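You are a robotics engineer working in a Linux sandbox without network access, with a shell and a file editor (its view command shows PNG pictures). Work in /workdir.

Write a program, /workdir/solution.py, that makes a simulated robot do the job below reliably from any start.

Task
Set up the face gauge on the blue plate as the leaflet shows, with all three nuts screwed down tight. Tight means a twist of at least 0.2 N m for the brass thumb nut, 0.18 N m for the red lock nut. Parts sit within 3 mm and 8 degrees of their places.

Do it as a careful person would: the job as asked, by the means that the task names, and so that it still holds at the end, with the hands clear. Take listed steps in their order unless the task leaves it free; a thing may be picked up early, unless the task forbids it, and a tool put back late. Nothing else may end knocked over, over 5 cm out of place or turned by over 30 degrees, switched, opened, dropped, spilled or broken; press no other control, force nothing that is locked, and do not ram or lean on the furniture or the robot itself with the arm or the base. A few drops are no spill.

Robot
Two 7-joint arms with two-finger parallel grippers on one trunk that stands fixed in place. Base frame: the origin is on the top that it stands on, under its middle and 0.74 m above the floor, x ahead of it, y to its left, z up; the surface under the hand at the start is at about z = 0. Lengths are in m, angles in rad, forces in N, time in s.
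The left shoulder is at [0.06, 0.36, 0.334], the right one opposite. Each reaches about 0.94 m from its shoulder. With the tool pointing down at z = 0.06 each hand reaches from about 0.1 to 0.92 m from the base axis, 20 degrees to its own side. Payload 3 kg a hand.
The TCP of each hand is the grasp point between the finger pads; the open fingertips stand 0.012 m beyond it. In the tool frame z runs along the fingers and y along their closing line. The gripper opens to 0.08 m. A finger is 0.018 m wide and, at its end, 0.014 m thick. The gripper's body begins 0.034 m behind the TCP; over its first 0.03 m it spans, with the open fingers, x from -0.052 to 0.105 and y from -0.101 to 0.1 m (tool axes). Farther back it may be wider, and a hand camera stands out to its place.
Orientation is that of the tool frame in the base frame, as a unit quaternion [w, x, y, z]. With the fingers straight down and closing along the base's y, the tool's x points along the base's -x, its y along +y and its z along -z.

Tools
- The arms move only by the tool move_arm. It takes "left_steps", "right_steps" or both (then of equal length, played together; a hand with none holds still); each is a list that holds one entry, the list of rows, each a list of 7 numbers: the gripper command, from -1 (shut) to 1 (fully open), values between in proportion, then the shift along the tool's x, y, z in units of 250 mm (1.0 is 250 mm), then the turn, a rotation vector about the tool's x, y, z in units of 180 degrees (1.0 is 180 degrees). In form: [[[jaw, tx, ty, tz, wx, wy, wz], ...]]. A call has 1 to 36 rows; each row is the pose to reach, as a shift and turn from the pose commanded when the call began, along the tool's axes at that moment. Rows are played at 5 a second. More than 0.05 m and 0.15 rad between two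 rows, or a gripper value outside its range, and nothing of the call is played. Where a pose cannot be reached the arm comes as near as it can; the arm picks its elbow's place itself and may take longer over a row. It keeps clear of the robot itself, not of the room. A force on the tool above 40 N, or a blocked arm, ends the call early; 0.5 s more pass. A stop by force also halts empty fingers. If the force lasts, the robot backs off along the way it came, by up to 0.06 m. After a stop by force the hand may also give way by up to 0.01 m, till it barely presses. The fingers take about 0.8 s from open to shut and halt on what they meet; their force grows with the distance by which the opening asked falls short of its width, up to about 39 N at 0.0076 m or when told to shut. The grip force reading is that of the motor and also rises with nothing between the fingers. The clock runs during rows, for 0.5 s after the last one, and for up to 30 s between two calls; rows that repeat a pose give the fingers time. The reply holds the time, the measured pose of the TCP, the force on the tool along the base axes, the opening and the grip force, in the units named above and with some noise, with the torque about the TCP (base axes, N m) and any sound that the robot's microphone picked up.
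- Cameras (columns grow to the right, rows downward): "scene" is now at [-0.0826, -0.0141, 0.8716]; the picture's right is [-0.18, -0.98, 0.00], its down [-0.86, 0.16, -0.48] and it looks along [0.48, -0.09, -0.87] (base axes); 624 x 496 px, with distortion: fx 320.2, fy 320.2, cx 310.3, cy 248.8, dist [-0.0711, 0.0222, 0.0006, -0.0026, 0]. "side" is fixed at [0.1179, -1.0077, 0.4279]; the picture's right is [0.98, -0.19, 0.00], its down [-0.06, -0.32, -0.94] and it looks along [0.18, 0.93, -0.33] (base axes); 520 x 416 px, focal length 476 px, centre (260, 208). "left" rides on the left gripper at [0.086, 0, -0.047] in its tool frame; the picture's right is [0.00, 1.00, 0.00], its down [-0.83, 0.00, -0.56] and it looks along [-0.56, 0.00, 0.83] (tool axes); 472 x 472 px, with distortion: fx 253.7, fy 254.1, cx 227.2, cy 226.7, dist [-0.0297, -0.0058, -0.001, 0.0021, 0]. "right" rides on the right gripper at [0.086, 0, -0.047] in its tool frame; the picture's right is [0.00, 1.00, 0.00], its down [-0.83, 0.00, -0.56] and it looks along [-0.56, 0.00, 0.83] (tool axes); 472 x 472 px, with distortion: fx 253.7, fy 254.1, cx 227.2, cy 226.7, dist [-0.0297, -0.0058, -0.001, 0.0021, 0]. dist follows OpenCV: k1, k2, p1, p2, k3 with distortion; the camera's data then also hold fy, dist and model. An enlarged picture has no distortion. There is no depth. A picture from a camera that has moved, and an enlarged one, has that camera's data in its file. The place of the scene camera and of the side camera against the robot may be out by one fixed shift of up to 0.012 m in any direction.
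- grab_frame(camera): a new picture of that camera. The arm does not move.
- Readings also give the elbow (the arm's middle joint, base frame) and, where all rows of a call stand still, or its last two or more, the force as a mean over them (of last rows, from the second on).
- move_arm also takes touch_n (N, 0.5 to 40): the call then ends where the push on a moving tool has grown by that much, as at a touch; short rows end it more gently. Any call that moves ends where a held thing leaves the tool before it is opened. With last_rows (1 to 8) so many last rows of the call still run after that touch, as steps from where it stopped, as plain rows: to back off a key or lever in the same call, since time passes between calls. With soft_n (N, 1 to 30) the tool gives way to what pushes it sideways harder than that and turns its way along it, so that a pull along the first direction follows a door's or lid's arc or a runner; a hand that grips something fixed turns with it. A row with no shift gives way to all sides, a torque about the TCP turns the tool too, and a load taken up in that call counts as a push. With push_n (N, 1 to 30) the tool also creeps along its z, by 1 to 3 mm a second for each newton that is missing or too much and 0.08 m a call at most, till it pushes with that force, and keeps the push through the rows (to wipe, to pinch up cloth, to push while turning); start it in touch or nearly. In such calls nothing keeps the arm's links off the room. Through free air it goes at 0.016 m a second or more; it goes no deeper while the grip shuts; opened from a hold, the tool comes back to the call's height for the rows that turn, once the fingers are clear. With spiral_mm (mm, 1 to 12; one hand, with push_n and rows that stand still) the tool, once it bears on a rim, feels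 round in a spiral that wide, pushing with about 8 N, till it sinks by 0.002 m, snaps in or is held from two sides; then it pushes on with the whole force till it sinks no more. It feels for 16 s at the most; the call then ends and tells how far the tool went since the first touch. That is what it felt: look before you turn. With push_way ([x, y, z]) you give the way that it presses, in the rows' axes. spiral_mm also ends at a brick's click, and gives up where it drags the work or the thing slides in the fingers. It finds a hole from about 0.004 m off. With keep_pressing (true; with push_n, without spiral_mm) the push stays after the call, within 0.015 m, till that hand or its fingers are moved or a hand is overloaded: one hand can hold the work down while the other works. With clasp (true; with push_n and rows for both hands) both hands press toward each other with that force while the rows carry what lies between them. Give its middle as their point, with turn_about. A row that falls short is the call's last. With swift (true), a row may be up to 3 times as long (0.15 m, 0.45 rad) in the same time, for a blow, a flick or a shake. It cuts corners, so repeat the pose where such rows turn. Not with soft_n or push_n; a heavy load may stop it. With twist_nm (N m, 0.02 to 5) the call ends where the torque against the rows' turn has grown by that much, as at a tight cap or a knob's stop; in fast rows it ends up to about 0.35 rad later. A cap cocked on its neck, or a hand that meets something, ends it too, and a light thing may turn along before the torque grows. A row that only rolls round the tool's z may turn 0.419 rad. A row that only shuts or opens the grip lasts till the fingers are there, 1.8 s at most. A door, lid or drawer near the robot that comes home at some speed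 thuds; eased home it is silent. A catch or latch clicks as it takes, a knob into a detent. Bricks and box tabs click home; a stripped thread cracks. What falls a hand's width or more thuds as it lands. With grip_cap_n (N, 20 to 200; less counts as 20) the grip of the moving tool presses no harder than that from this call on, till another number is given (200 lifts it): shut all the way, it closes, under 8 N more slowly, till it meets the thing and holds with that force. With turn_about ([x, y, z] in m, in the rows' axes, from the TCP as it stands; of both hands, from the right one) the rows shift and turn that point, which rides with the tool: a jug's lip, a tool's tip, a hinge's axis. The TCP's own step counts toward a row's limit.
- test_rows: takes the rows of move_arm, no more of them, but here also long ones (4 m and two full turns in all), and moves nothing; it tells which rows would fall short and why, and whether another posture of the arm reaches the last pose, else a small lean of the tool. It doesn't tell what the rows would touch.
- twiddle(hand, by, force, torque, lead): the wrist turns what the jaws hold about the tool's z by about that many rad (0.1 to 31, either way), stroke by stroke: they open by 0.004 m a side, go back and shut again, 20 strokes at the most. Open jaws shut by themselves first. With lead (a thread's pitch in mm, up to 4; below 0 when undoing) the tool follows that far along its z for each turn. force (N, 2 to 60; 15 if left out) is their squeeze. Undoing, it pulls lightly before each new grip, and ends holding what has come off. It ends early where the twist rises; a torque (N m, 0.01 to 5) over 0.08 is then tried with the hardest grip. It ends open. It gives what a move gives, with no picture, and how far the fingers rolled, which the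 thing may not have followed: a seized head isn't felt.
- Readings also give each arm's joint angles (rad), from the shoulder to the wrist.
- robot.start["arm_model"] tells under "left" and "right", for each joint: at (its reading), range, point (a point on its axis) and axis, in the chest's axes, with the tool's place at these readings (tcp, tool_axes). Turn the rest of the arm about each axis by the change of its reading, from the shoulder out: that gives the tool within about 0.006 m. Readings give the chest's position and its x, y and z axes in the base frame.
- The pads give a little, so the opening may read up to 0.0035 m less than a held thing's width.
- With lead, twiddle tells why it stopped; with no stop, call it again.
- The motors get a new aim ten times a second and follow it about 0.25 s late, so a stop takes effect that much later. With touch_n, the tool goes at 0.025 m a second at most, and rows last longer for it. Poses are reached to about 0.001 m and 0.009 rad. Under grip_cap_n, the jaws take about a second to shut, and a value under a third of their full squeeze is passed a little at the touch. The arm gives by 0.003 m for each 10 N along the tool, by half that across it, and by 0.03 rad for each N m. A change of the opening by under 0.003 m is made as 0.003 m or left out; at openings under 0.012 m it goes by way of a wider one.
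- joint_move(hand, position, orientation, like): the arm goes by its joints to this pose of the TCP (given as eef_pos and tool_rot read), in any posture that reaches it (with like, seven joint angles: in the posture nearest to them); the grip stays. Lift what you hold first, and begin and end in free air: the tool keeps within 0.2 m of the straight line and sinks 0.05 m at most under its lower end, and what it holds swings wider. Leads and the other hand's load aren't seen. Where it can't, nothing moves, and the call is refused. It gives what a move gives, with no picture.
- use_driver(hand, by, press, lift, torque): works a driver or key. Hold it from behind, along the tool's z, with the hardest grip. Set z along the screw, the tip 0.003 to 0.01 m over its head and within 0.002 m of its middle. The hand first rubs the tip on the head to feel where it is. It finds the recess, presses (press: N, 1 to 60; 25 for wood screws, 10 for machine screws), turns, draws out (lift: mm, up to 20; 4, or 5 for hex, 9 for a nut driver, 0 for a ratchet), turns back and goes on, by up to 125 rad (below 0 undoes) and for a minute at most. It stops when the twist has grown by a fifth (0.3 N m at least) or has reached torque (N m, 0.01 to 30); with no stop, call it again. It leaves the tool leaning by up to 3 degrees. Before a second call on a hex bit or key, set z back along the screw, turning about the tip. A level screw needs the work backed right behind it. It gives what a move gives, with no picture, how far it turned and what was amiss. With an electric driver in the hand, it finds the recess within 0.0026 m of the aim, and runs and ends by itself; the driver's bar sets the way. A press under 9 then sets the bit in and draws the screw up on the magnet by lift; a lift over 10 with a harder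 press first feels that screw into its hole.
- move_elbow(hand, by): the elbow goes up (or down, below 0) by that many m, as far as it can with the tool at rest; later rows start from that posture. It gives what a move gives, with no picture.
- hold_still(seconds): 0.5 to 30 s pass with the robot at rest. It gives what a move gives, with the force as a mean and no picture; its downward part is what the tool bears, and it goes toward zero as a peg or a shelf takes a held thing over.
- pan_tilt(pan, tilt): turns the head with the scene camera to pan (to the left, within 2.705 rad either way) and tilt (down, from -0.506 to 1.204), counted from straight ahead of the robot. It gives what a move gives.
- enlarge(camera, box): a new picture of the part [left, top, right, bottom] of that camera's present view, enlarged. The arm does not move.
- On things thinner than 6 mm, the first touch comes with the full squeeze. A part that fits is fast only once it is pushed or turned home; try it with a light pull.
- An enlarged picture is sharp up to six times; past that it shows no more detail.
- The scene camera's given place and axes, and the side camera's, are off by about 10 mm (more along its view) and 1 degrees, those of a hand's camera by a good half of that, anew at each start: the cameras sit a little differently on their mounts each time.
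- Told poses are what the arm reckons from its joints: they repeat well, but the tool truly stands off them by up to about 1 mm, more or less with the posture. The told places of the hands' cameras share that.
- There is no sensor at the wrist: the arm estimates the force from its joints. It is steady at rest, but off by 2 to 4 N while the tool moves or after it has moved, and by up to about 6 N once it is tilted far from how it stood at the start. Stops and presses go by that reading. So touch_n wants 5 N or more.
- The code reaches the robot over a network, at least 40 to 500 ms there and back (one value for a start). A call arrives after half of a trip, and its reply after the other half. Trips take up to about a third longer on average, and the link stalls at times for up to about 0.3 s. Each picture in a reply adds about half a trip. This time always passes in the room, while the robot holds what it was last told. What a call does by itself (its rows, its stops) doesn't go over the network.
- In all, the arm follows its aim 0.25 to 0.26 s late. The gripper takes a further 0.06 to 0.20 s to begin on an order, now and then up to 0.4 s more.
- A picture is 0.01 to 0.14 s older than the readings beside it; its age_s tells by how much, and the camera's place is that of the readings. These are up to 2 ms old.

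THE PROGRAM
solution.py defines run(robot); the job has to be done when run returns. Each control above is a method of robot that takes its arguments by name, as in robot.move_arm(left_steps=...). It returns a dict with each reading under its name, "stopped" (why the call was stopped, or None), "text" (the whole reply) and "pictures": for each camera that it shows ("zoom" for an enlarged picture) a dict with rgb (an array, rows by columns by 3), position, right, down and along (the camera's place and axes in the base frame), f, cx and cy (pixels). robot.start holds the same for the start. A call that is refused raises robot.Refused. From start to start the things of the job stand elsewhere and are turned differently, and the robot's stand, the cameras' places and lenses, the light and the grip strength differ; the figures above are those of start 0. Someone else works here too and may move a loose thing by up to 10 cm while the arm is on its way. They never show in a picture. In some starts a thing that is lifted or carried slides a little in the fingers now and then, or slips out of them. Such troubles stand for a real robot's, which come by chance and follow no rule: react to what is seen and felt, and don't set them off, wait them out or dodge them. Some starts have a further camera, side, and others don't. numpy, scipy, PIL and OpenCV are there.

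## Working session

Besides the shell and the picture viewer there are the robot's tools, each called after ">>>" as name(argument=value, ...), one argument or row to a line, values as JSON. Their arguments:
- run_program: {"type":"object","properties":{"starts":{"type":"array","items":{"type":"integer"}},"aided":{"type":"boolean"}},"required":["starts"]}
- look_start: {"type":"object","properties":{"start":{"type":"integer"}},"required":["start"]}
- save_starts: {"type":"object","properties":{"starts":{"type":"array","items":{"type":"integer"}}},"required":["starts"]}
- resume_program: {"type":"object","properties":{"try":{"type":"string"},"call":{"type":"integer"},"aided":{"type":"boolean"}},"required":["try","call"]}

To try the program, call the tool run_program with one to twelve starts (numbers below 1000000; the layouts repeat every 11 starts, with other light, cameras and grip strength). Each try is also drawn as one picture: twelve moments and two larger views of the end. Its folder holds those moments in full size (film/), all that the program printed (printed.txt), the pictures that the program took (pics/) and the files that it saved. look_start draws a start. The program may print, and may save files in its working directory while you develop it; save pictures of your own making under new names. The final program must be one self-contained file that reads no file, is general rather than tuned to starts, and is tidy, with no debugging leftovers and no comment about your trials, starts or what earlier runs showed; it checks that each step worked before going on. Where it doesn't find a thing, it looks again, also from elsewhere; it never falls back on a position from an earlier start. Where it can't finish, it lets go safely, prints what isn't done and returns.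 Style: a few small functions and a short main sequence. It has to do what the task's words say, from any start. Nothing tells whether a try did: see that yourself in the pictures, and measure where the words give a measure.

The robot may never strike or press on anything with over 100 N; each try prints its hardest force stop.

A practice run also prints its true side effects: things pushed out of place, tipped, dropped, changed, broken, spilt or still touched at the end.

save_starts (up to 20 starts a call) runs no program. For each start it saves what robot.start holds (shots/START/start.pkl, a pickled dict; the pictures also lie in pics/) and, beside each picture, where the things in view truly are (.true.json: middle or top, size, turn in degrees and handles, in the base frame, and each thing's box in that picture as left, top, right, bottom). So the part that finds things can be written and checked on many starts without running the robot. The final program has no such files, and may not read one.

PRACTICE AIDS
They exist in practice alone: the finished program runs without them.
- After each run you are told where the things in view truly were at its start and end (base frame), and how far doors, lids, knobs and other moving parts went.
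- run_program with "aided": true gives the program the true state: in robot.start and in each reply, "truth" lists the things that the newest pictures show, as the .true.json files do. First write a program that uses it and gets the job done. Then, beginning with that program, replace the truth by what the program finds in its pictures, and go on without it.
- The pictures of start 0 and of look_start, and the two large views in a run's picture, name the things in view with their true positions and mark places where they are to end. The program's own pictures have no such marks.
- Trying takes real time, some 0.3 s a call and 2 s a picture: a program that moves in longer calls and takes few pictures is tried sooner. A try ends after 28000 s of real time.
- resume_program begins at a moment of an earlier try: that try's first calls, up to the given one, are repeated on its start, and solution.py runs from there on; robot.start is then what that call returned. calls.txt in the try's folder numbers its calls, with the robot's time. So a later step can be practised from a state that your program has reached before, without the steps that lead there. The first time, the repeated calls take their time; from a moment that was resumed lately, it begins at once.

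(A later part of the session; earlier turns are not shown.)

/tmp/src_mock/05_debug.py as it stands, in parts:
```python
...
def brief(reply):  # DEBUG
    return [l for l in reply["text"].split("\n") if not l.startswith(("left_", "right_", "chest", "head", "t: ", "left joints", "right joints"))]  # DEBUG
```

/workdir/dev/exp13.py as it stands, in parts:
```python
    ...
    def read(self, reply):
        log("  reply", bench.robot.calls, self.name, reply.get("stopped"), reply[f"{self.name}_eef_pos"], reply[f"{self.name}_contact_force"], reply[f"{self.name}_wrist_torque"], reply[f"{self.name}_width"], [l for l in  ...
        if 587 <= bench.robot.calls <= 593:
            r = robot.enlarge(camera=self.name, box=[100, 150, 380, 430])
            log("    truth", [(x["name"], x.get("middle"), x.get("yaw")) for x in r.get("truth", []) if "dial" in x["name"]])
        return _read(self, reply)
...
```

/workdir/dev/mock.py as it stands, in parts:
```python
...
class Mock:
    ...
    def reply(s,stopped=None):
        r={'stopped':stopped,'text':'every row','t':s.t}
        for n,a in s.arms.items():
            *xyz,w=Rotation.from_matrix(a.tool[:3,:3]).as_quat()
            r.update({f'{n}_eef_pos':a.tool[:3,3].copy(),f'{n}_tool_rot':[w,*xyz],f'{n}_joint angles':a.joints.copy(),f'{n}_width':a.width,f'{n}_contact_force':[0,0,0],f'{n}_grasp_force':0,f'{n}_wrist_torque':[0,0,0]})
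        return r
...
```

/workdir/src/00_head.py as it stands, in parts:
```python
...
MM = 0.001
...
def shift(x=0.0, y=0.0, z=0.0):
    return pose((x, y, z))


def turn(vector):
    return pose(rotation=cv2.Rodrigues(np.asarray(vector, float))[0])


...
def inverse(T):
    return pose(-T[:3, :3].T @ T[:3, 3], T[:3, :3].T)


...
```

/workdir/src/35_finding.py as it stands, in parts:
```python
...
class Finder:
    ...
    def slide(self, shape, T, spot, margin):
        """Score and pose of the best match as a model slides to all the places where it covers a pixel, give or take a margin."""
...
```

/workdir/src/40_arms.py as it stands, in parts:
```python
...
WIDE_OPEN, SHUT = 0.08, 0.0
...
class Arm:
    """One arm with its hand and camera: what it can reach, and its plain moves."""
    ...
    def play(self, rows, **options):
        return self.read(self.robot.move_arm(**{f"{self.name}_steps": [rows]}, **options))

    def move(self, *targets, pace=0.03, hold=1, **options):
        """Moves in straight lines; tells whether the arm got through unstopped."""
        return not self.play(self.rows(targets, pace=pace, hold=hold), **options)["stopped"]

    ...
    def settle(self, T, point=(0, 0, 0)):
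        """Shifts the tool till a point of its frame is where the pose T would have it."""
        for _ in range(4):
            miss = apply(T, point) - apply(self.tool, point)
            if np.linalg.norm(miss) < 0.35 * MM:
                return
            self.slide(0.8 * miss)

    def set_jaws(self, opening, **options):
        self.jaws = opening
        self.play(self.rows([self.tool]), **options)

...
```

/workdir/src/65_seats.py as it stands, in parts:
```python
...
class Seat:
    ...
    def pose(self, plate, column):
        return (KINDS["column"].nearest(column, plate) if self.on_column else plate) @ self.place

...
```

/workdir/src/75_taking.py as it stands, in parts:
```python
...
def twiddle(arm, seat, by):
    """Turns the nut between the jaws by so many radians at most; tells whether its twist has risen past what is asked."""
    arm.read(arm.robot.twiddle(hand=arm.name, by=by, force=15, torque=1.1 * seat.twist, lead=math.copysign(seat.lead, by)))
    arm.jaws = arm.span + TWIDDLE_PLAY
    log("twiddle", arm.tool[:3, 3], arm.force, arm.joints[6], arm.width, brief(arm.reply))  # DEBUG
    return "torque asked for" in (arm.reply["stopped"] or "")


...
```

View /tmp/s.png

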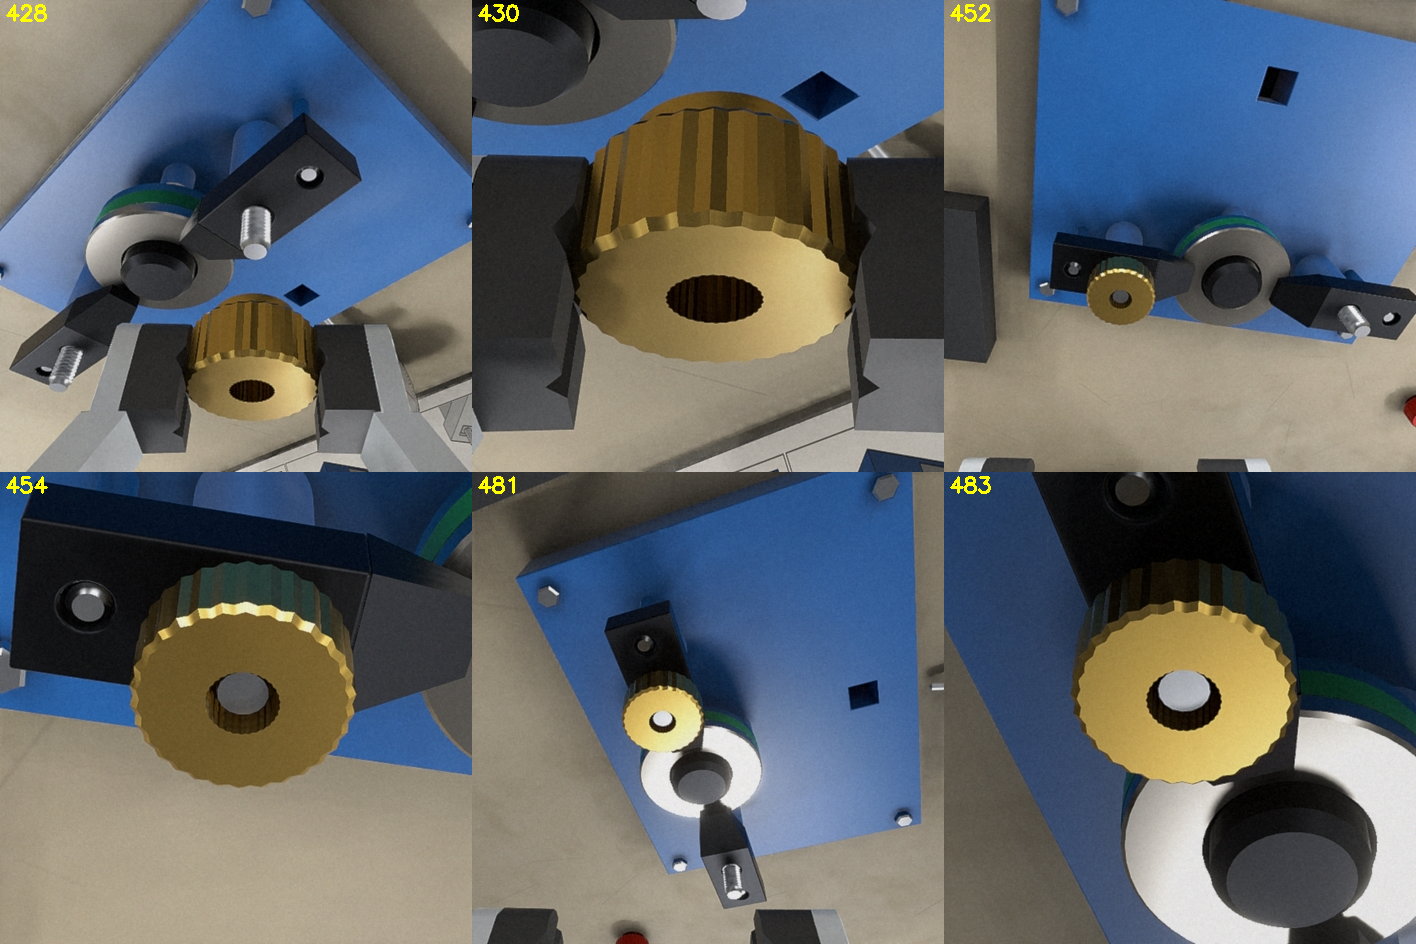

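```bash
cd /workdir && cat src/05_debug.py; cat dev/harness.py | cut -c1-220; grep -l twiddle dev/exp*.py; ls runs | grep -n "^02[0-2]"; cat runs/020*/log.txt | cut -c1-260 | head -70
```

```text
import pickle, time, os  # DEBUG
T0, RECORD, LAST = time.time(), [], {}  # DEBUG
def log(*a):  # DEBUG
    if "OFFLINE" in globals(): return print(*[np.round(x, 4).tolist() if isinstance(x, (np.ndarray, float, np.floating)) else x for x in a]) if OFFLINE else None  # DEBUG
    with open("log.txt", "a") as f: print(f"[{time.time() - T0:4.0f}|{time.process_time():3.0f}]", *[np.round(x, 4).tolist() if isinstance(x, (np.ndarray, float, np.floating)) else x for x in a], file=f)  # DEBUG
def record(view):  # DEBUG
    RECORD.append(1); view.number = len(RECORD)  # DEBUG
    if "OFFLINE" not in globals(): pickle.dump(dict(camera=view.camera, png=cv2.imencode(".png", view.rgb)[1], f=view.f, centre=view.centre, told=view.told, pose=view.pose, tool=getattr(view, "tool", None), width=LAST.get(view.camera + "_width"), joints=LAST.get(view.camera + "_joint angles"), truth=LAST.get("truth"), belief=[(t.kind.name, t.pose, t.seated, t.in_hand) for t in LAST["bench"].things] if "bench" in LAST else None), open(f"view_{view.number:03d}.pkl", "wb"))  # DEBUG
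def describe(grip):  # DEBUG
    return f"tcp {(grip.tool[:3, 3] / MM).round(1).tolist()} z {grip.tool[:3, 2].round(2).tolist()} x {grip.tool[:3, 0].round(1).tolist()} w {grip.width / MM:.0f} c {grip.cost:.1f}"  # DEBUG
def yaws(arm):  # DEBUG
    return [(x["name"][:3], x["yaw"]) for x in arm.robot.grab_frame(camera=arm.name).get("truth", []) if "nut" in x["name"] or "clamp" in x["name"] or "colu" in x["name"]] if "OFFLINE" not in globals() else None  # DEBUG
def brief(reply):  # DEBUG
    return [l for l in reply["text"].split("\n") if not l.startswith(("left_", "right_", "chest", "head", "t: ", "left joints", "right joints"))]  # DEBUG


def count_calls(robot, first=0):
    class Counting:
        calls = first
        def __getattr__(self, name):
            value = getattr(robot, name)
            if name in ("start", "Refused"): return value
            def call(**k):
                reply = value(**k)
                Counting.calls += 1
                LAST.update({k: v for k, v in reply.items() if k != 'pictures' and v is not None})
                return reply
            return call
    return Counting()

def save_state(bench, steps, tag):
    state = dict(plate=bench.plate, head=bench.head_mount, mounts=[a.mount for a in bench.arms], leaflet=bench.fixtures.get(LEAFLET), jaws=[a.jaws for a in bench.arms],
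                 things=[(t.kind.name, t.pose, t.seated) for t in bench.things], seats=[[bench.things.index(s.thing) if s.thing in bench.things else None for s in step] for step in steps],
                 start={k: bench.robot.start[k] for k in ("arm_model", "chest position")}, calls=bench.robot.calls,
                 lens={a.name: {k: v for k, v in bench.robot.start["pictures"][a.name].items() if k in ("f", "cx", "cy")} for a in bench.arms})
    pickle.dump(state, open(f"state_{bench.robot.calls}.pkl", "wb")); log("STATE", tag, bench.robot.calls)

def resumed(robot):
    import base64
    s = pickle.loads(base64.b64decode(STATE))
    robot.start.update(s["start"]); robot.start["pictures"] = {k: {**v, "rgb": np.zeros((472, 472, 3), np.uint8)} for k, v in s["lens"].items()}
    bench = Bench(count_calls(robot, s["calls"])); steps = leaflet_steps()
    del bench.fixtures[UNSEEN_PARTS], bench.fixtures[UNSEEN_LEAFLET]
    bench.plate, bench.head_mount = s["plate"], s["head"]; bench.fixtures[PLATE] = bench.fixtures[LABEL] = [s["plate"]]; bench.fixtures[LEAFLET] = s["leaflet"]
    for a, m, j in zip(bench.arms, s["mounts"], s["jaws"]): a.mount, a.jaws = m, j
    for name, T, seated in s["things"]:
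        bench.things.append(Thing(KINDS[name], T)); bench.things[-1].seated = seated
    for step, ids in zip(steps, s["seats"]):
        for seat, i in zip(step, ids): seat.thing = None if i is None else bench.things[i]
    return bench, steps
dev/exp6.py
36:020_start228
37:021_start227
38:022_start227
[ 641|  2] [('squ', -180.0, 0.056), ('dia', -90.0, 0.095), ('red', 95.0, 0.102)]
[ 701|  2] twiddle 9 0.05 ['fingers rolled: 2.164', 'strokes: 5', 'stopped: the twist at the wrist rose to the torque asked for'] 0.1109 0.0377 [('squ', -180.0, 0.056), ('dia', -90.0, 0.095), ('red', -31.0, 0.102)]
[ 712|  2] undone [('squ', -179.0, 0.056), ('dia', -89.0, 0.095), ('red', 26.0, 0.102)]
[ 742|  2] twiddle 4 0.1 ['fingers rolled: 1.117', 'strokes: 3', 'stopped: the twist at the wrist rose to the torque asked for'] 0.1106 0.0377 [('squ', -179.0, 0.056), ('dia', -89.0, 0.095), ('red', -49.0, 0.102)]
[ 753|  2] undone [('squ', -179.0, 0.056), ('dia', -89.0, 0.095), ('red', 8.0, 0.102)]
[ 782|  2] twiddle 4 0.15 ['fingers rolled: 0.733', 'strokes: 2', 'stopped: the twist at the wrist rose to the torque asked for'] 0.1105 0.0377 [('squ', -180.0, 0.056), ('dia', -90.0, 0.095), ('red', -51.0, 0.102)]
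[ 793|  2] undone [('squ', -180.0, 0.056), ('dia', -90.0, 0.095), ('red', 6.0, 0.102)]
[ 823|  2] twiddle 4 0.2 ['fingers rolled: 0.733', 'strokes: 2', 'stopped: the twist at the wrist rose to the torque asked for'] 0.1105 0.0379 [('squ', -179.0, 0.056), ('dia', -89.0, 0.095), ('red', -56.0, 0.102)]
[ 834|  2] undone [('squ', -179.0, 0.056), ('dia', -89.0, 0.095), ('red', 0.0, 0.102)]
[ 867|  2] twiddle 4 0.25 ['fingers rolled: 3.997', 'strokes: 3'] 0.1104 0.0376 [('squ', 178.0, 0.056), ('dia', -92.0, 0.096), ('red', -63.0, 0.102)]
[ 877|  2] undone [('squ', -179.0, 0.056), ('dia', -89.0, 0.096), ('red', -22.0, 0.102)]
[ 924|  3] twiddle 4 0.3 ['fingers rolled: 3.84', 'strokes: 4', 'stopped: the twist at the wrist rose to the torque asked for'] 0.1103 0.0377 [('squ', 180.0, 0.056), ('dia', -91.0, 0.096), ('red', -62.0, 0.102)]
[ 935|  3] undone [('squ', -179.0, 0.056), ('dia', -89.0, 0.096), ('red', -8.0, 0.102)]
[ 957|  3] twiddle 4 0.4 ['fingers rolled: 3.997', 'strokes: 2'] 0.1105 0.0372 [('squ', 178.0, 0.056), ('dia', -92.0, 0.096), ('red', -62.0, 0.102)]
[ 968|  3] undone [('squ', -178.0, 0.056), ('dia', -88.0, 0.096), ('red', -4.0, 0.102)]
[1001|  3] twiddle 4 0.6 ['fingers rolled: 3.997', 'strokes: 2'] 0.1109 0.0384 [('squ', 178.0, 0.056), ('dia', -92.0, 0.096), ('red', -63.0, 0.101)]
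[1011|  3] undone [('squ', -178.0, 0.056), ('dia', -89.0, 0.096), ('red', -20.0, 0.102)]
[1028|  3] step 1 -2.4 0.08 [0.08, 0.09, 0.09] [('squ', 178.0, 0.056), ('dia', -92.0, 0.096), ('red', -25.0, 0.102)]
[1039|  3] step 1 -2.477 0.11 [0.08, 0.09, 0.09] [('squ', 178.0, 0.056), ('dia', -92.0, 0.096), ('red', -30.0, 0.102)]
[1051|  3] step 1 -2.559 0.2 [0.21, 0.19, 0.19] [('squ', 178.0, 0.056), ('dia', -92.0, 0.096), ('red', -36.0, 0.102)]
[1062|  3] step 1 -2.639 0.16 [0.17, 0.17, 0.18] [('squ', 178.0, 0.056), ('dia', -92.0, 0.096), ('red', -41.0, 0.102)]
[1072|  3] step 1 -2.721 0.24 [0.22, 0.22, 0.2] [('squ', 178.0, 0.056), ('dia', -92.0, 0.096), ('red', -46.0, 0.101)]
[1083|  3] step 1 -2.805 0.15 [0.12, 0.11, 0.11] [('squ', 178.0, 0.056), ('dia', -92.0, 0.096), ('red', -51.0, 0.101)]
[1094|  3] step 1 -2.88 0.4 [0.3, 0.28, 0.28] [('squ', 178.0, 0.056), ('dia', -93.0, 0.096), ('red', -55.0, 0.101)]
[1104|  3] step 1 -2.957 0.26 [0.2, 0.17, 0.16] [('squ', 178.0, 0.056), ('dia', -93.0, 0.096), ('red', -59.0, 0.101)]
[1116|  3] step 1 -3.04 0.34 [0.27, 0.21, 0.2] [('squ', 178.0, 0.056), ('dia', -93.0, 0.096), ('red', -64.0, 0.101)]
[1127|  3] step 1 -3.115 0.5 [0.36, 0.27, 0.26] [('squ', 178.0, 0.056), ('dia', -93.0, 0.096), ('red', -67.0, 0.101)]
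[1137|  3] step 1 -3.196 0.33 [0.28, 0.24, 0.22] [('squ', 178.0, 0.056), ('dia', -93.0, 0.096), ('red', -67.0, 0.101)]
[1147|  3] step 1 -3.281 0.3 [0.25, 0.26, 0.27] [('squ', 178.0, 0.056), ('dia', -93.0, 0.096), ('red', -67.0, 0.101)]
[1157|  3] step 1 -3.367 0.27 [0.23, 0.24, 0.24] [('squ', 178.0, 0.056), ('dia', -93.0, 0.096), ('red', -68.0, 0.101)]
[1168|  3] step 1 -3.447 -0.04 [-0.04, -0.03, -0.04] [('squ', 178.0, 0.056), ('dia', -93.0, 0.096), ('red', -67.0, 0.101)]
[1179|  3] step 1 -3.529 0.21 [0.2, 0.2, 0.21] [('squ', 178.0, 0.056), ('dia', -93.0, 0.096), ('red', -68.0, 0.101)]
[1191|  3] step 1 -3.604 0.39 [0.28, 0.22, 0.19] [('squ', 178.0, 0.056), ('dia', -93.0, 0.096), ('red', -68.0, 0.101)]
[1201|  3] step 1 -3.637 0.24 [0.19, 0.14, 0.15] [('squ', 178.0, 0.056), ('dia', -93.0, 0.096), ('red', -69.0, 0.101)]
[1211|  3] step 1 -3.646 0.31 [0.31, 0.31, 0.31] [('squ', 178.0, 0.056), ('dia', -93.0, 0.096), ('red', -69.0, 0.101)]
[1223|  3] step -1 -3.56 -0.12 [-0.1, -0.11, -0.09] [('squ', -178.0, 0.056), ('dia', -89.0, 0.096), ('red', -65.0, 0.101)]
[1233|  3] step -1 -3.475 0.0 [0.04, 0.03, 0.04] [('squ', -178.0, 0.056), ('dia', -89.0, 0.096), ('red', -65.0, 0.101)]
[1245|  3] step -1 -3.393 0.02 [0.01, 0.01, 0.02] [('squ', -178.0, 0.056), ('dia', -89.0, 0.096), ('red', -65.0, 0.101)]
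[1256|  3] step -1 -3.309 -0.07 [0.03, 0.08, 0.11] [('squ', -178.0, 0.056), ('dia', -89.0, 0.096), ('red', -64.0, 0.101)]
[1268|  3] step -1 -3.215 -0.15 [-0.06, -0.03, 0.01] [('squ', -178.0, 0.056), ('dia', -89.0, 0.096), ('red', -59.0, 0.101)]
[1279|  3] step -1 -3.131 -0.19 [-0.12, -0.06, -0.05] [('squ', -178.0, 0.056), ('dia', -89.0, 0.096), ('red', -54.0, 0.101)]
[1290|  3] step -1 -3.044 -0.16 [-0.1, -0.08, -0.09] [('squ', -178.0, 0.056), ('dia', -89.0, 0.096), ('red', -49.0, 0.101)]
[1300|  3] step -1 -2.953 0.07 [0.09, 0.1, 0.1] [('squ', -178.0, 0.056), ('dia', -89.0, 0.096), ('red', -43.0, 0.101)]
[1312|  3] step -1 -2.866 -0.1 [-0.07, -0.08, -0.06] [('squ', -178.0, 0.056), ('dia', -89.0, 0.096), ('red', -38.0, 0.101)]
[1323|  3] step -1 -2.777 0.15 [0.15, 0.16, 0.14] [('squ', -178.0, 0.056), ('dia', -89.0, 0.096), ('red', -33.0, 0.102)]
[1335|  3] step -1 -2.69 0.12 [0.15, 0.15, 0.15] [('squ', -178.0, 0.056), ('dia', -89.0, 0.096), ('red', -28.0, 0.102)]
[1346|  3] step -1 -2.601 0.08 [0.1, 0.09, 0.09] [('squ', -178.0, 0.056), ('dia', -89.0, 0.096), ('red', -22.0, 0.102)]
```

```bash
cd /workdir && grep -h "nip \|twiddle" runs/035*/log.txt runs/028*/log.txt | cut -c1-330 | head -90
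```

```text
[1192|115] twiddle [0.295, 0.1396, 0.0799] [0.0, -0.4, -1.2] 2.075 0.0394 ['fingers rolled: 17.977', 'strokes: 7']
[1292|115] twiddle [0.2953, 0.14, 0.0775] [-0.8, 0.2, -0.1] 2.066 0.0394 ['fingers rolled: 15.708', 'strokes: 6']
[1354|115] twiddle [0.2952, 0.1402, 0.0775] [-0.4, 0.2, -1.1] -0.279 0.0398 ['fingers rolled: 4.102', 'strokes: 4', 'stopped: the twist at the wrist rose to the torque asked for']
[1363|115] nip from -0.806 [-0.02, 0.0, -0.02] 22.0 [('str', 89.0), ('str', -90.0), ('squ', -90.0), ('bra', -10.0), ('bra', -169.0), ('red', -156.0)]
[1375|115] nip to -0.267 [0.2, -0.16, -0.14] [] [('str', 89.0), ('str', -90.0), ('squ', -90.0), ('bra', -10.0), ('bra', -170.0), ('red', -156.0)]
[1756|141] twiddle [0.2947, 0.0399, 0.0805] [-0.3, 2.0, 0.7] -3.471 0.0387 ['fingers rolled: 19.722', 'strokes: 7']
[1872|141] twiddle [0.2946, 0.0398, 0.0773] [-0.5, 1.2, -0.5] -3.416 0.0387 ['fingers rolled: 15.708', 'strokes: 6']
[1921|141] twiddle [0.2947, 0.0401, 0.0763] [-1.2, 1.0, 0.1] -2.035 0.0387 ['fingers rolled: 2.356', 'strokes: 3', 'stopped: the twist at the wrist rose to the torque asked for']
[1930|141] nip from -1.508 [-0.34, 0.06, -0.06] 21.7 [('str', 89.0), ('str', -90.0), ('squ', -90.0), ('bra', 23.0), ('bra', -170.0), ('red', -156.0)]
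[1937|141] nip to -1.613 [-0.11, 0.02, 0.09] ['stopped in row 4 (left hand): the torque grew by the amount asked; the commanded pose is now the measured one'] [('str', 89.0), ('str', -90.0), ('squ', -90.0), ('bra', 23.0), ('bra', -170.0), ('red', -156.0)]
[2402|176] twiddle [0.3717, 0.0901, 0.1133] [-1.2, 1.6, 1.1] -3.259 0.0378 ['fingers rolled: 19.199', 'strokes: 7']
[2504|176] twiddle [0.3715, 0.0906, 0.1106] [0.2, 0.7, 0.0] -3.211 0.0378 ['fingers rolled: 15.708', 'strokes: 6']
[2549|176] twiddle [0.3721, 0.0901, 0.1098] [-0.2, 1.6, 0.3] -2.262 0.0378 ['fingers rolled: 3.002', 'strokes: 3', 'stopped: the twist at the wrist rose to the torque asked for']
[2557|176] nip from -1.693 [-0.3, -0.06, 0.03] 22.3 [('str', 89.0), ('str', -90.0), ('squ', -90.0), ('bra', 23.0), ('bra', -170.0), ('red', -133.0)]
[2569|176] nip to -2.264 [-0.17, -0.01, 0.13] [] [('str', 89.0), ('str', -90.0), ('squ', -92.0), ('bra', 23.0), ('bra', -170.0), ('red', -136.0)]
[1346|169] twiddle [0.2453, 0.0901, 0.0806] [0.0, 0.0, 0.2] 2.075 0.0387 ['fingers rolled: 18.151', 'strokes: 7']
[1452|169] twiddle [0.2446, 0.0904, 0.0768] [0.7, -0.1, 0.4] 2.072 0.0387 ['fingers rolled: 15.708', 'strokes: 6']
[1516|169] twiddle [0.245, 0.0898, 0.0771] [0.4, -0.6, -0.7] -0.723 0.0387 ['fingers rolled: 4.084', 'strokes: 4', 'stopped: the twist at the wrist rose to the torque asked for']
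[1524|169] nip from -1.241 [0.05, 0.1, 0.03] 34.9 [('str', -90.0), ('str', 90.0), ('squ', -90.0), ('bra', 44.0), ('bra', -139.0), ('red', -57.0)]
[1530|169] nip to -1.154 [0.05, 0.07, -0.17] ['stopped in row 3 (right hand): the torque grew by the amount asked; the commanded pose is now the measured one'] [('str', -90.0), ('str', 89.0), ('squ', -90.0), ('bra', 43.0), ('bra', -139.0), ('red', -57.0)]
[1758|182] twiddle [0.2458, -0.0095, 0.0809] [-2.0, -1.6, 0.7] -3.442 0.0387 ['fingers rolled: 19.897', 'strokes: 7']
[1879|182] twiddle [0.2461, -0.0098, 0.0781] [-1.7, -0.4, 1.4] -3.393 0.0387 ['fingers rolled: 15.708', 'strokes: 6']
[1992|182] twiddle [0.2448, -0.0099, 0.0778] [-1.0, 0.1, 0.2] 0.951 0.0387 ['fingers rolled: 4.363', 'strokes: 7', 'stopped: the twist at the wrist rose to the torque asked for']
[2001|183] nip from 1.496 [0.05, -0.19, -0.17] 35.2 [('str', -91.0), ('str', 90.0), ('squ', -90.0), ('bra', 43.0), ('bra', -127.0), ('red', -57.0)]
[2005|183] nip to 1.438 [0.0, -0.08, -0.23] ['stopped in row 3 (left hand): the torque grew by the amount asked; the commanded pose is now the measured one'] [('str', -91.0), ('str', 90.0), ('squ', -90.0), ('bra', 43.0), ('bra', -127.0), ('red', -57.0)]
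[2566|223] twiddle [0.3223, 0.0405, 0.1125] [-1.2, -0.5, 1.9] -3.238 0.038 ['stops so far: 1, the hardest at 45 N', 'fingers rolled: 19.373', 'strokes: 7']
[2655|224] twiddle [0.3219, 0.0397, 0.1123] [-2.9, 0.5, 0.2] -3.19 0.0377 ['stops so far: 1, the hardest at 45 N', 'fingers rolled: 15.708', 'strokes: 6']
[2691|224] twiddle [0.3226, 0.0402, 0.1108] [-1.9, -1.8, 1.2] -2.159 0.0377 ['stops so far: 1, the hardest at 45 N', 'fingers rolled: 3.002', 'strokes: 3', 'stopped: the twist at the wrist rose to the torque asked for']
[2696|224] nip from -1.585 [-0.17, -0.24, -0.02] 35.1 [('str', -91.0), ('str', 90.0), ('squ', -90.0), ('bra', 43.0), ('bra', -127.0), ('red', -47.0)]
[2702|224] nip to -1.866 [-0.09, -0.34, -0.07] ['stops so far: 1, the hardest at 45 N', 'stopped in row 7 (left hand): the torque grew by the amount asked; the commanded pose is now the measured one'] [('str', -91.0), ('str', 90.0), ('squ', -92.0), ('bra', 43.0), ('bra', -127.0), ('red', -57.0)]
[ 822| 74] twiddle [0.295, -0.0102, 0.081] [-0.7, 0.3, -1.3] -3.402 0.0394 ['fingers rolled: 19.722', 'strokes: 7']
[ 916| 74] twiddle [0.2949, -0.0106, 0.0811] [0.0, -1.2, -0.4] -3.363 0.0398 ['fingers rolled: 15.708', 'strokes: 6']
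[ 966| 74] twiddle [0.2946, -0.0104, 0.0775] [-1.2, -0.1, -1.6] -1.731 0.0389 ['fingers rolled: 2.356', 'strokes: 3', 'stopped: the twist at the wrist rose to the torque asked for']
[ 974| 74] nip from -1.206 [-0.3, -0.35, -0.05] 40.7 [('str', 90.0), ('str', -90.0), ('squ', -101.0), ('bra', 10.0), ('bra', -149.0), ('red', -27.0)]
[ 980| 74] nip to -1.285 [-0.37, -0.35, -0.15] ['stopped in row 3 (left hand): the torque grew by the amount asked; the commanded pose is now the measured one'] [('str', 90.0), ('str', -90.0), ('squ', -101.0), ('bra', 8.0), ('bra', -149.0), ('red', -27.0)]
[1192| 82] twiddle [0.2948, -0.1106, 0.0827] [-2.5, -0.4, 0.3] -3.423 0.0398 ['fingers rolled: 19.548', 'strokes: 7']
[1305| 82] twiddle [0.2949, -0.1102, 0.0779] [-1.5, 0.1, -0.3] -3.391 0.0388 ['fingers rolled: 15.708', 'strokes: 6']
[1360| 82] twiddle [0.2943, -0.1098, 0.0763] [-1.1, -1.2, -1.2] -2.334 0.0389 ['fingers rolled: 2.356', 'strokes: 3', 'stopped: the twist at the wrist rose to the torque asked for']
[1367| 82] nip from -1.799 [0.2, -0.29, -0.03] 40.8 [('str', 90.0), ('str', -90.0), ('squ', -101.0), ('bra', 8.0), ('bra', -62.0), ('red', -27.0)]
[1371| 82] nip to -1.845 [-0.18, -0.53, -0.09] ['stopped in row 3 (left hand): the torque grew by the amount asked; the commanded pose is now the measured one'] [('str', 90.0), ('str', -90.0), ('squ', -101.0), ('bra', 8.0), ('bra', -63.0), ('red', -27.0)]
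[2049|187] twiddle [0.3704, -0.0603, 0.1146] [-0.1, 1.0, -0.2] -3.417 0.0378 ['fingers rolled: 19.548', 'strokes: 7']
[2192|187] twiddle [0.3708, -0.0584, 0.1138] [-0.9, 0.4, -0.5] -3.4 0.0378 ['fingers rolled: 15.708', 'strokes: 6']
[2246|187] twiddle [0.3706, -0.0592, 0.1105] [-0.2, 0.4, -0.7] -2.295 0.0378 ['fingers rolled: 2.374', 'strokes: 3', 'stopped: the twist at the wrist rose to the torque asked for']
[2253|187] nip from -1.763 [-0.11, -0.37, 0.13] 41.5 [('str', 90.0), ('str', -90.0), ('squ', -90.0), ('bra', 8.0), ('bra', -63.0), ('red', -45.0)]
[2262|187] nip to -2.0 [-0.13, -0.28, 0.19] ['stopped in row 7 (left hand): the torque grew by the amount asked; the commanded pose is now the measured one'] [('str', 90.0), ('str', -90.0), ('squ', -91.0), ('bra', 8.0), ('bra', -63.0), ('red', -55.0)]
[1402|167] twiddle [0.2951, -0.0596, 0.0794] [0.4, 1.1, -2.2] -3.337 0.0398 ['fingers rolled: 19.722', 'strokes: 7']
[1516|167] twiddle [0.295, -0.0596, 0.0775] [1.7, 1.2, -1.6] -3.307 0.0389 ['fingers rolled: 15.708', 'strokes: 6']
[1562|167] twiddle [0.2949, -0.0598, 0.0764] [1.2, 1.3, -2.3] -1.735 0.0389 ['fingers rolled: 2.356', 'strokes: 3', 'stopped: the twist at the wrist rose to the torque asked for']
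[1570|167] nip from -1.204 [-0.13, -0.04, -0.1] 43.0 [('str', 90.0), ('str', -90.0), ('squ', -91.0), ('bra', 93.0), ('bra', -115.0), ('red', -51.0)]
[1577|167] nip to -1.314 [-0.12, 0.29, -0.27] ['stopped in row 3 (left hand): the torque grew by the amount asked; the commanded pose is now the measured one'] [('str', 90.0), ('str', -90.0), ('squ', -91.0), ('bra', 93.0), ('bra', -116.0), ('red', -51.0)]
[1799|191] twiddle [0.2948, -0.16, 0.0813] [0.5, 0.1, -1.4] 1.593 0.0395 ['fingers rolled: 17.453', 'strokes: 7']
[1887|192] twiddle [0.2953, -0.1607, 0.08] [-0.2, 0.4, -0.9] 1.815 0.0403 ['fingers rolled: 15.882', 'strokes: 6']
[1968|192] twiddle [0.2952, -0.16, 0.0765] [0.8, 1.1, -0.4] -0.576 0.0398 ['fingers rolled: 5.847', 'strokes: 6', 'stopped: the twist at the wrist rose to the torque asked for']
[1975|192] nip from -1.183 [-0.13, 0.42, 0.0] 43.6 [('str', 90.0), ('str', -91.0), ('squ', -91.0), ('bra', -2.0), ('bra', -116.0), ('red', -51.0)]
[1984|192] nip to -0.946 [0.04, 0.17, -0.19] ['stopped in row 6 (right hand): the torque grew by the amount asked; the commanded pose is now the measured one'] [('str', 90.0), ('str', -91.0), ('squ', -91.0), ('bra', -9.0), ('bra', -116.0), ('red', -51.0)]
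[2383|227] twiddle [0.3714, -0.1085, 0.1133] [-0.5, 2.2, -1.6] -3.379 0.0384 ['fingers rolled: 19.548', 'strokes: 7']
[2510|227] twiddle [0.3713, -0.1093, 0.11] [0.3, 2.1, -2.1] -3.349 0.0381 ['fingers rolled: 15.708', 'strokes: 6']
[2562|227] twiddle [0.371, -0.1092, 0.1089] [0.2, 1.2, -2.0] -2.419 0.0381 ['fingers rolled: 2.356', 'strokes: 3', 'stopped: the twist at the wrist rose to the torque asked for']
[2570|227] nip from -1.887 [-0.1, 0.19, -0.24] 42.5 [('str', 90.0), ('str', -91.0), ('squ', -89.0), ('bra', -9.0), ('bra', -116.0), ('red', -54.0)]
[2577|227] nip to -2.035 [-0.1, 0.13, -0.29] ['stopped in row 5 (left hand): the torque grew by the amount asked; the commanded pose is now the measured one'] [('str', 90.0), ('str', -91.0), ('squ', -91.0), ('bra', -9.0), ('bra', -116.0), ('red', -62.0)]
[1186|143] twiddle [0.2949, 0.1411, 0.0795] [-0.8, -0.6, -1.3] 2.077 0.0389 ['fingers rolled: 17.977', 'strokes: 7']
[1287|143] twiddle [0.2955, 0.1404, 0.0776] [-2.7, 0.2, 0.9] 2.07 0.0389 ['fingers rolled: 15.708', 'strokes: 6']
[1349|144] twiddle [0.2954, 0.1399, 0.0765] [-1.6, 0.2, 0.2] -0.613 0.0389 ['fingers rolled: 4.102', 'strokes: 4', 'stopped: the twist at the wrist rose to the torque asked for']
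[1356|144] nip from -1.134 [0.27, -0.3, -0.03] 39.7 [('str', -90.0), ('str', 90.0), ('squ', -90.0), ('bra', 64.0), ('bra', -138.0), ('red', -156.0)]
[1363|144] nip to -1.005 [-0.08, -0.43, -0.04] ['stopped in row 4 (right hand): the torque grew by the amount asked; the commanded pose is now the measured one'] [('str', -90.0), ('str', 90.0), ('squ', -90.0), ('bra', 62.0), ('bra', -138.0), ('red', -156.0)]
[1566|160] twiddle [0.2953, 0.0405, 0.0805] [-3.4, -1.3, 0.8] 2.087 0.0389 ['fingers rolled: 18.151', 'strokes: 7']
[1668|160] twiddle [0.2953, 0.0409, 0.0767] [-3.2, 1.2, 0.0] 2.066 0.0389 ['fingers rolled: 15.708', 'strokes: 6']
[1729|160] twiddle [0.2953, 0.0411, 0.0764] [-2.1, -0.9, -0.1] -0.616 0.0389 ['fingers rolled: 4.102', 'strokes: 4', 'stopped: the twist at the wrist rose to the torque asked for']
[1735|160] nip from -1.147 [-0.14, -0.19, -0.2] 39.8 [('str', -90.0), ('str', 90.0), ('squ', -90.0), ('bra', 62.0), ('bra', 84.0), ('red', -156.0)]
[1739|160] nip to -1.1 [-0.06, -0.08, -0.45] ['stopped in row 3 (right hand): the torque grew by the amount asked; the commanded pose is now the measured one'] [('str', -90.0), ('str', 90.0), ('squ', -90.0), ('bra', 62.0), ('bra', 84.0), ('red', -156.0)]
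[2124|198] twiddle [0.3717, 0.0901, 0.1127] [-0.2, -0.4, -0.4] -3.149 0.0382 ['fingers rolled: 18.85', 'strokes: 7']
[2248|198] twiddle [0.3722, 0.0896, 0.1111] [-0.8, 0.4, -0.8] -3.33 0.0382 ['fingers rolled: 15.882', 'strokes: 6']
[2309|198] twiddle [0.3719, 0.0904, 0.1107] [0.7, -1.1, -1.1] -0.787 0.0378 ['fingers rolled: 3.211', 'strokes: 4', 'stopped: the twist at the wrist rose to the torque asked for']
[2316|198] nip from -0.192 [0.07, 0.28, -0.03] 40.2 [('str', -90.0), ('str', 90.0), ('squ', -90.0), ('bra', 62.0), ('bra', 84.0), ('red', -161.0)]
[2322|198] nip to -0.358 [0.09, 0.18, 0.09] ['stopped in row 4 (left hand): the torque grew by the amount asked; the commanded pose is now the measured one'] [('str', -90.0), ('str', 90.0), ('squ', -92.0), ('bra', 62.0), ('bra', 84.0), ('red', -167.0)]
[1731|243] twiddle [0.2451, 0.0904, 0.079] [-1.4, 0.0, 0.6] 2.072 0.04 ['fingers rolled: 18.151', 'strokes: 7']
[1822|243] twiddle [0.2447, 0.0903, 0.0768] [-1.0, -0.7, 0.6] 2.075 0.0389 ['fingers rolled: 15.708', 'strokes: 6']
[1878|243] twiddle [0.2449, 0.0903, 0.0768] [-0.7, -0.1, 0.1] -0.784 0.0391 ['fingers rolled: 3.63', 'strokes: 4', 'stopped: the twist at the wrist rose to the torque asked for']
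[1886|243] nip from -1.3 [-0.04, -0.05, 0.11] 28.4 [('str', 90.0), ('str', -90.0), ('squ', -84.0), ('bra', 169.0), ('bra', 96.0), ('red', -3.0)]
[1891|243] nip to -1.218 [0.14, -0.16, 0.14] ['stopped in row 3 (right hand): the torque grew by the amount asked; the commanded pose is now the measured one'] [('str', 89.0), ('str', -90.0), ('squ', -84.0), ('bra', 168.0), ('bra', 96.0), ('red', -3.0)]
[2083|258] twiddle [0.2449, -0.0091, 0.0784] [1.4, -0.5, -0.8] -3.414 0.0389 ['fingers rolled: 19.897', 'strokes: 7']
[2185|259] twiddle [0.2448, -0.0093, 0.0763] [1.1, -1.6, 0.5] -3.368 0.0389 ['fingers rolled: 15.708', 'strokes: 6']
[2226|259] twiddle [0.2451, -0.0094, 0.0759] [1.8, -1.1, 1.3] -1.805 0.0389 ['fingers rolled: 2.356', 'strokes: 3', 'stopped: the twist at the wrist rose to the torque asked for']
[2234|259] nip from -1.283 [-0.28, 0.18, 0.07] 28.0 [('str', 89.0), ('str', -90.0), ('squ', -84.0), ('bra', 168.0), ('bra', 117.0), ('red', -3.0)]
[2245|259] nip to -1.791 [0.05, 0.23, 0.2] [] [('str', 89.0), ('str', -91.0), ('squ', -84.0), ('bra', 168.0), ('bra', 114.0), ('red', -3.0)]
[2731|312] twiddle [0.3211, 0.0398, 0.1129] [1.8, -0.4, 0.9] -3.302 0.0378 ['fingers rolled: 19.199', 'strokes: 7']
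[2855|312] twiddle [0.3219, 0.041, 0.1109] [1.0, 0.5, 1.0] -3.293 0.0378 ['fingers rolled: 15.708', 'strokes: 6']
[2904|312] twiddle [0.3228, 0.0405, 0.1108] [0.6, -0.9, 1.7] -2.274 0.038 ['fingers rolled: 2.356', 'strokes: 3', 'stopped: the twist at the wrist rose to the torque asked for']
[2913|312] nip from -1.689 [-0.1, 0.26, -0.18] 27.9 [('str', 89.0), ('str', -91.0), ('squ', -90.0), ('bra', 168.0), ('bra', 114.0), ('red', 42.0)]
[2918|312] nip to -1.78 [0.01, 0.06, -0.04] ['stopped in row 4 (left hand): the torque grew by the amount asked; the commanded pose is now the measured one'] [('str', 89.0), ('str', -91.0), ('squ', -90.0), ('bra', 168.0), ('bra', 114.0), ('red', 40.0)]
```

```bash
cd /workdir && cat dev/exp6.py; cat build.py; grep -h "closed" runs/0[12][089]*_start228/log.txt | head -3; for r in runs/02[368]*/log.txt runs/035*/log.txt; do echo -n "$r "; grep -h "nip from" $r | head -1 | awk '{print $(NF-12)}'; done
```

```text
def torque_test(bench, seat):
    thing = seat.thing
    hold = one_handed(bench.arms, thing.kind, Station(bench, thing, thing.pose @ symmetries(thing.kind), taking=True, turning=True))[1]
    arm = hold.arm; approach(bench, hold); arm.set_jaws(hold.grip.width + 0.01)
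    height_in_seat(bench, arm, thing, seat)
    if close_in(arm, thing.kind.nearest(thing.pose, hold.tool @ inverse(hold.grip.tool)) @ hold.grip.tool):
        arm.set_jaws(SHUT); start = arm.tool.copy()
        for way, n in ((1, 4), (-1, 12)):
            for i in range(n):
                arm.move(arm.tool @ turn(way * 0.03 * Z), hold=3)
                log("torque", way, rotvec(inverse(start) @ arm.tool)[2], arm.reply[arm.name + "_wrist_torque"], arm.width)
        twiddle(arm, seat, 6)
        let_go(arm, TWIDDLE_PLAY)

def run(robot):
    import resource, traceback
    try:
        bench = Bench(count_calls(robot)); steps = leaflet_steps(); LAST["bench"] = bench
        get_bearings(bench); save_state(bench, steps, "bearings")
        for step in steps[6:]:
            for seat in step:
                install(bench, seat); save_state(bench, steps, seat.kind.name)
        log("DONE")
        if bench.plate[0, 3] > 0: torque_test(bench, steps[-1][0])
    except Exception:
        log("FAILED", traceback.format_exc())
    clear_away(bench)
    log("MEM", resource.getrusage(0).ru_maxrss // 1024)
import glob,sys
final='final' in sys.argv
extra=[a for a in sys.argv[1:] if a.endswith('.py')]
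code=''.join(open(f).read() for f in sorted(glob.glob('/workdir/src/*.py'))+extra)
if final:
    code=''.join(l for l in code.splitlines(True) if '# DEBUG' not in l)
    import re; code=re.sub(r'\n{4,}','\n\n\n',code)
compile(code,'solution.py','exec'); open('/workdir/solution.py','w').write(code); print(len(code.splitlines()),'lines')
[ 322| 66] closed right 19.9 of 19.6 26.3 [1.5, 0.9, 0.6]
[ 528|138] closed right 16.0 of 15.75 26.0 [0.8, -0.4, -0.4]
[ 731|201] closed right 16.0 of 15.75 26.3 [0.4, 0.3, 0.7]
runs/023_start223/log.txt runs/023_start225/log.txt 41.7
runs/023_start226/log.txt 20.8
runs/023_start227/log.txt 41.2
runs/026_start220/log.txt 42.8
runs/026_start223/log.txt runs/026_start224/log.txt 26.0
runs/026_start228/log.txt 25.5
runs/028_start220/log.txt 43.0
runs/028_start221/log.txt runs/028_start222/log.txt 39.7
runs/028_start223/log.txt 28.4
runs/028_start229/log.txt 34.0
runs/028_start230/log.txt 24.2
runs/028_start236/log.txt 24.5
runs/028_start238/log.txt 36.9
runs/035_start5007/log.txt 22.0
runs/035_start5012/log.txt 34.9
runs/035_start5013/log.txt 40.7
```

```bash
cd /workdir && python - <<'EOF'
import pickle
s=pickle.load(open('shots/1/start.pkl','rb'))
import numpy as np
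def plain(x):
    if isinstance(x,dict): return {k:plain(v) for k,v in x.items()}
    if isinstance(x,(list,tuple,np.ndarray)): return [plain(v) for v in x]
    return float(x) if isinstance(x,(np.floating,float,int)) else x
open('dev/model.py','w').write('\nMODEL = '+repr({k:plain(s[k]) for k in ('arm_model','chest position')})+'\n')
EOF
cat > dev/exp14.py <<'EOF'

def run(robot):
    robot.start.update(MODEL)
    arm = next(Arm(robot, n) for n in ("left", "right") if 0.022 < robot.start[n + "_width"] < 0.028)
    arm.span, arm.jaws = 0.0262, SHUT
    log(arm.name, arm.tool[:3, 3], arm.reply[arm.name + "_grasp_force"], arm.width)
    centre = arm.tool[:3, 3].copy()
    def nut():
        return [(x["yaw"], x.get("middle")) for x in robot.grab_frame(camera="scene").get("truth", []) + robot.grab_frame(camera=arm.name).get("truth", []) if "brass" in x["name"]][-2:]
    def nut():
        return [x["yaw"] for x in robot.grab_frame(camera=arm.name).get("truth", []) if "brass" in x["name"] or "clamp" in x["name"]]
    def tw(by, torque, force=15):
        arm.read(robot.twiddle(hand=arm.name, by=by, force=force, torque=torque, lead=math.copysign(1.25, by))); arm.jaws = 0.0382
        log("tw", by, torque, force, arm.tool[:3, 3], round(arm.joints[6], 2), brief(arm.reply), nut())
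        return "torque asked" in (arm.reply["stopped"] or "")
    def to_level(z, dx=0.0):
        arm.settle(pose(np.r_[centre[:2], z] + dx * arm.tool[:3, 0]))
    def nip(step=0.05, total=0.6, about=None, tag="nip"):
        arm.set_jaws(0.0382)
        arm.move(arm.tool @ turn(-total * Z))
        if about: arm.slide(about * arm.tool[:3, 0])
        arm.set_jaws(SHUT); g = arm.reply[arm.name + "_grasp_force"], arm.width
        c = shift(x=-(about or 0))
        rows = arm.rows([arm.tool @ c @ turn(a * Z) @ inverse(c) for a in np.arange(step, total + 1e-6, step)]) if step < 0.12 else [[-1, 0, 0, 0, 0, 0, a / math.pi] for a in np.arange(step, total + 1e-6, step)]
        arm.play(rows)
        log(tag, step, total, about, g, arm.reply[arm.name + "_wrist_torque"], arm.force, brief(arm.reply), nut())
        arm.set_jaws(0.0382)
        if about: arm.slide(-about * arm.tool[:3, 0])
    level = arm.tool[2, 3]; foot = level - 0.0105
    for _ in range(4):
        if tw(31, 0.05): break
        level = max(foot, level - arm.reply["fingers rolled"] / (2 * math.pi) * 1.25 * MM)
        arm.slide((level - arm.tool[2, 3]) * Z)
    z0 = arm.tool[2, 3]
    for t in (0.1, 0.15, 0.2, 0.22, 0.25, 0.3):
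        tw(-1, 1, 60); to_level(z0); tw(2.6, t)
    nip(); nip(); nip(0.4, 0.8); nip(0.02, 0.4)
    for about in (0.004, -0.004):
        nip(about=about)
    for dz in (-0.003, 0.003):
        to_level(z0 + dz); nip(tag=f"dz {dz}")
    to_level(z0)
    tw(-1, 1, 60); to_level(z0); tw(2.6, 0.2, 60)
    tw(-1, 1, 60); to_level(z0); tw(2.6, 0.2)
    nip()
EOF
python build.py dev/model.py dev/exp14.py
```

```text
2390 lines
```

```bash
cd /workdir && sed -i 's/foot = level - 0.0105/foot = level - 0.0078/' dev/exp14.py && python build.py dev/model.py dev/exp14.py
```

```text
2390 lines
```

>>> resume_program(
  try="037_start6007",
  call=386,
  aided=true,
)

```text
start 6007: the program ran to its end; ended at 1173 s after 139 calls; force stops 0; side effects: none; picture: runs/038_start6007/film.png
truly, at the start (base frame, m): rest button middle [0.135, 0.172, 0.012], turned 163.0 degrees; rest button middle [0.457, 0.045, 0.012], turned -16.0 degrees; rest button middle [0.412, 0.122, 0.012], turned -98.0 degrees; centring pilot middle [0.426, 0.324, 0.025], turned -140.0 degrees; green-banded ring middle [0.132, -0.081, 0.008], turned 12.0 degrees; riser sleeve middle [0.398, -0.341, 0.014], turned -44.0 degrees; strap clamp middle [0.116, 0.083, 0.006], turned 141.0 degrees; riser sleeve middle [0.212, -0.268, 0.014], turned 145.0 degrees; strap clamp middle [0.374, -0.239, 0.006], turned 159.0 degrees; square column middle [0.269, 0.181, 0.056], turned -88.0 degrees; dial gauge middle [0.449, -0.063, 0.015], turned 174.0 degrees; brass thumb nut middle [0.2, -0.056, 0.008], turned 37.0 degrees; brass thumb nut middle [0.366, -0.419, 0.008], turned 122.0 degrees; red lock nut middle [0.191, -0.199, 0.008], turned -117.0 degrees; leaflet middle [0.628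, -0.076, 0.133], turned -91.0 degrees; dial stand middle [0.425, 0.19, 0.025], turned -90.0 degrees
truly, at the end (base frame, m): rest button middle [0.285, -0.027, 0.022], turned 177.0 degrees; rest button middle [0.315, -0.01, 0.022], turned -76.0 degrees; rest button middle [0.285, 0.007, 0.022], turned -173.0 degrees; centring pilot middle [0.295, -0.01, 0.032], turned 57.0 degrees; green-banded ring middle [0.295, -0.01, 0.042], turned 41.0 degrees; riser sleeve middle [0.295, -0.059, 0.036], turned -46.0 degrees; strap clamp middle [0.295, -0.059, 0.055], turned -90.0 degrees; riser sleeve middle [0.295, 0.04, 0.036], turned 158.0 degrees; strap clamp middle [0.296, 0.039, 0.055], turned 90.0 degrees; square column middle [0.269, 0.181, 0.056], turned -88.0 degrees; dial gauge middle [0.449, -0.063, 0.015], turned 174.0 degrees; brass thumb nut middle [0.295, 0.04, 0.068], turned 5.0 degrees; brass thumb nut middle [0.366, -0.419, 0.008], turned 122.0 degrees; red lock nut middle [0.191, -0.199, 0.008], turned -117.0 degrees; pin rack middle [0.244, 0.196, 0.011], turned -88.0 degrees; dial stand middle [0.425, 0.19, 0.025], turned -90.0 degrees
```

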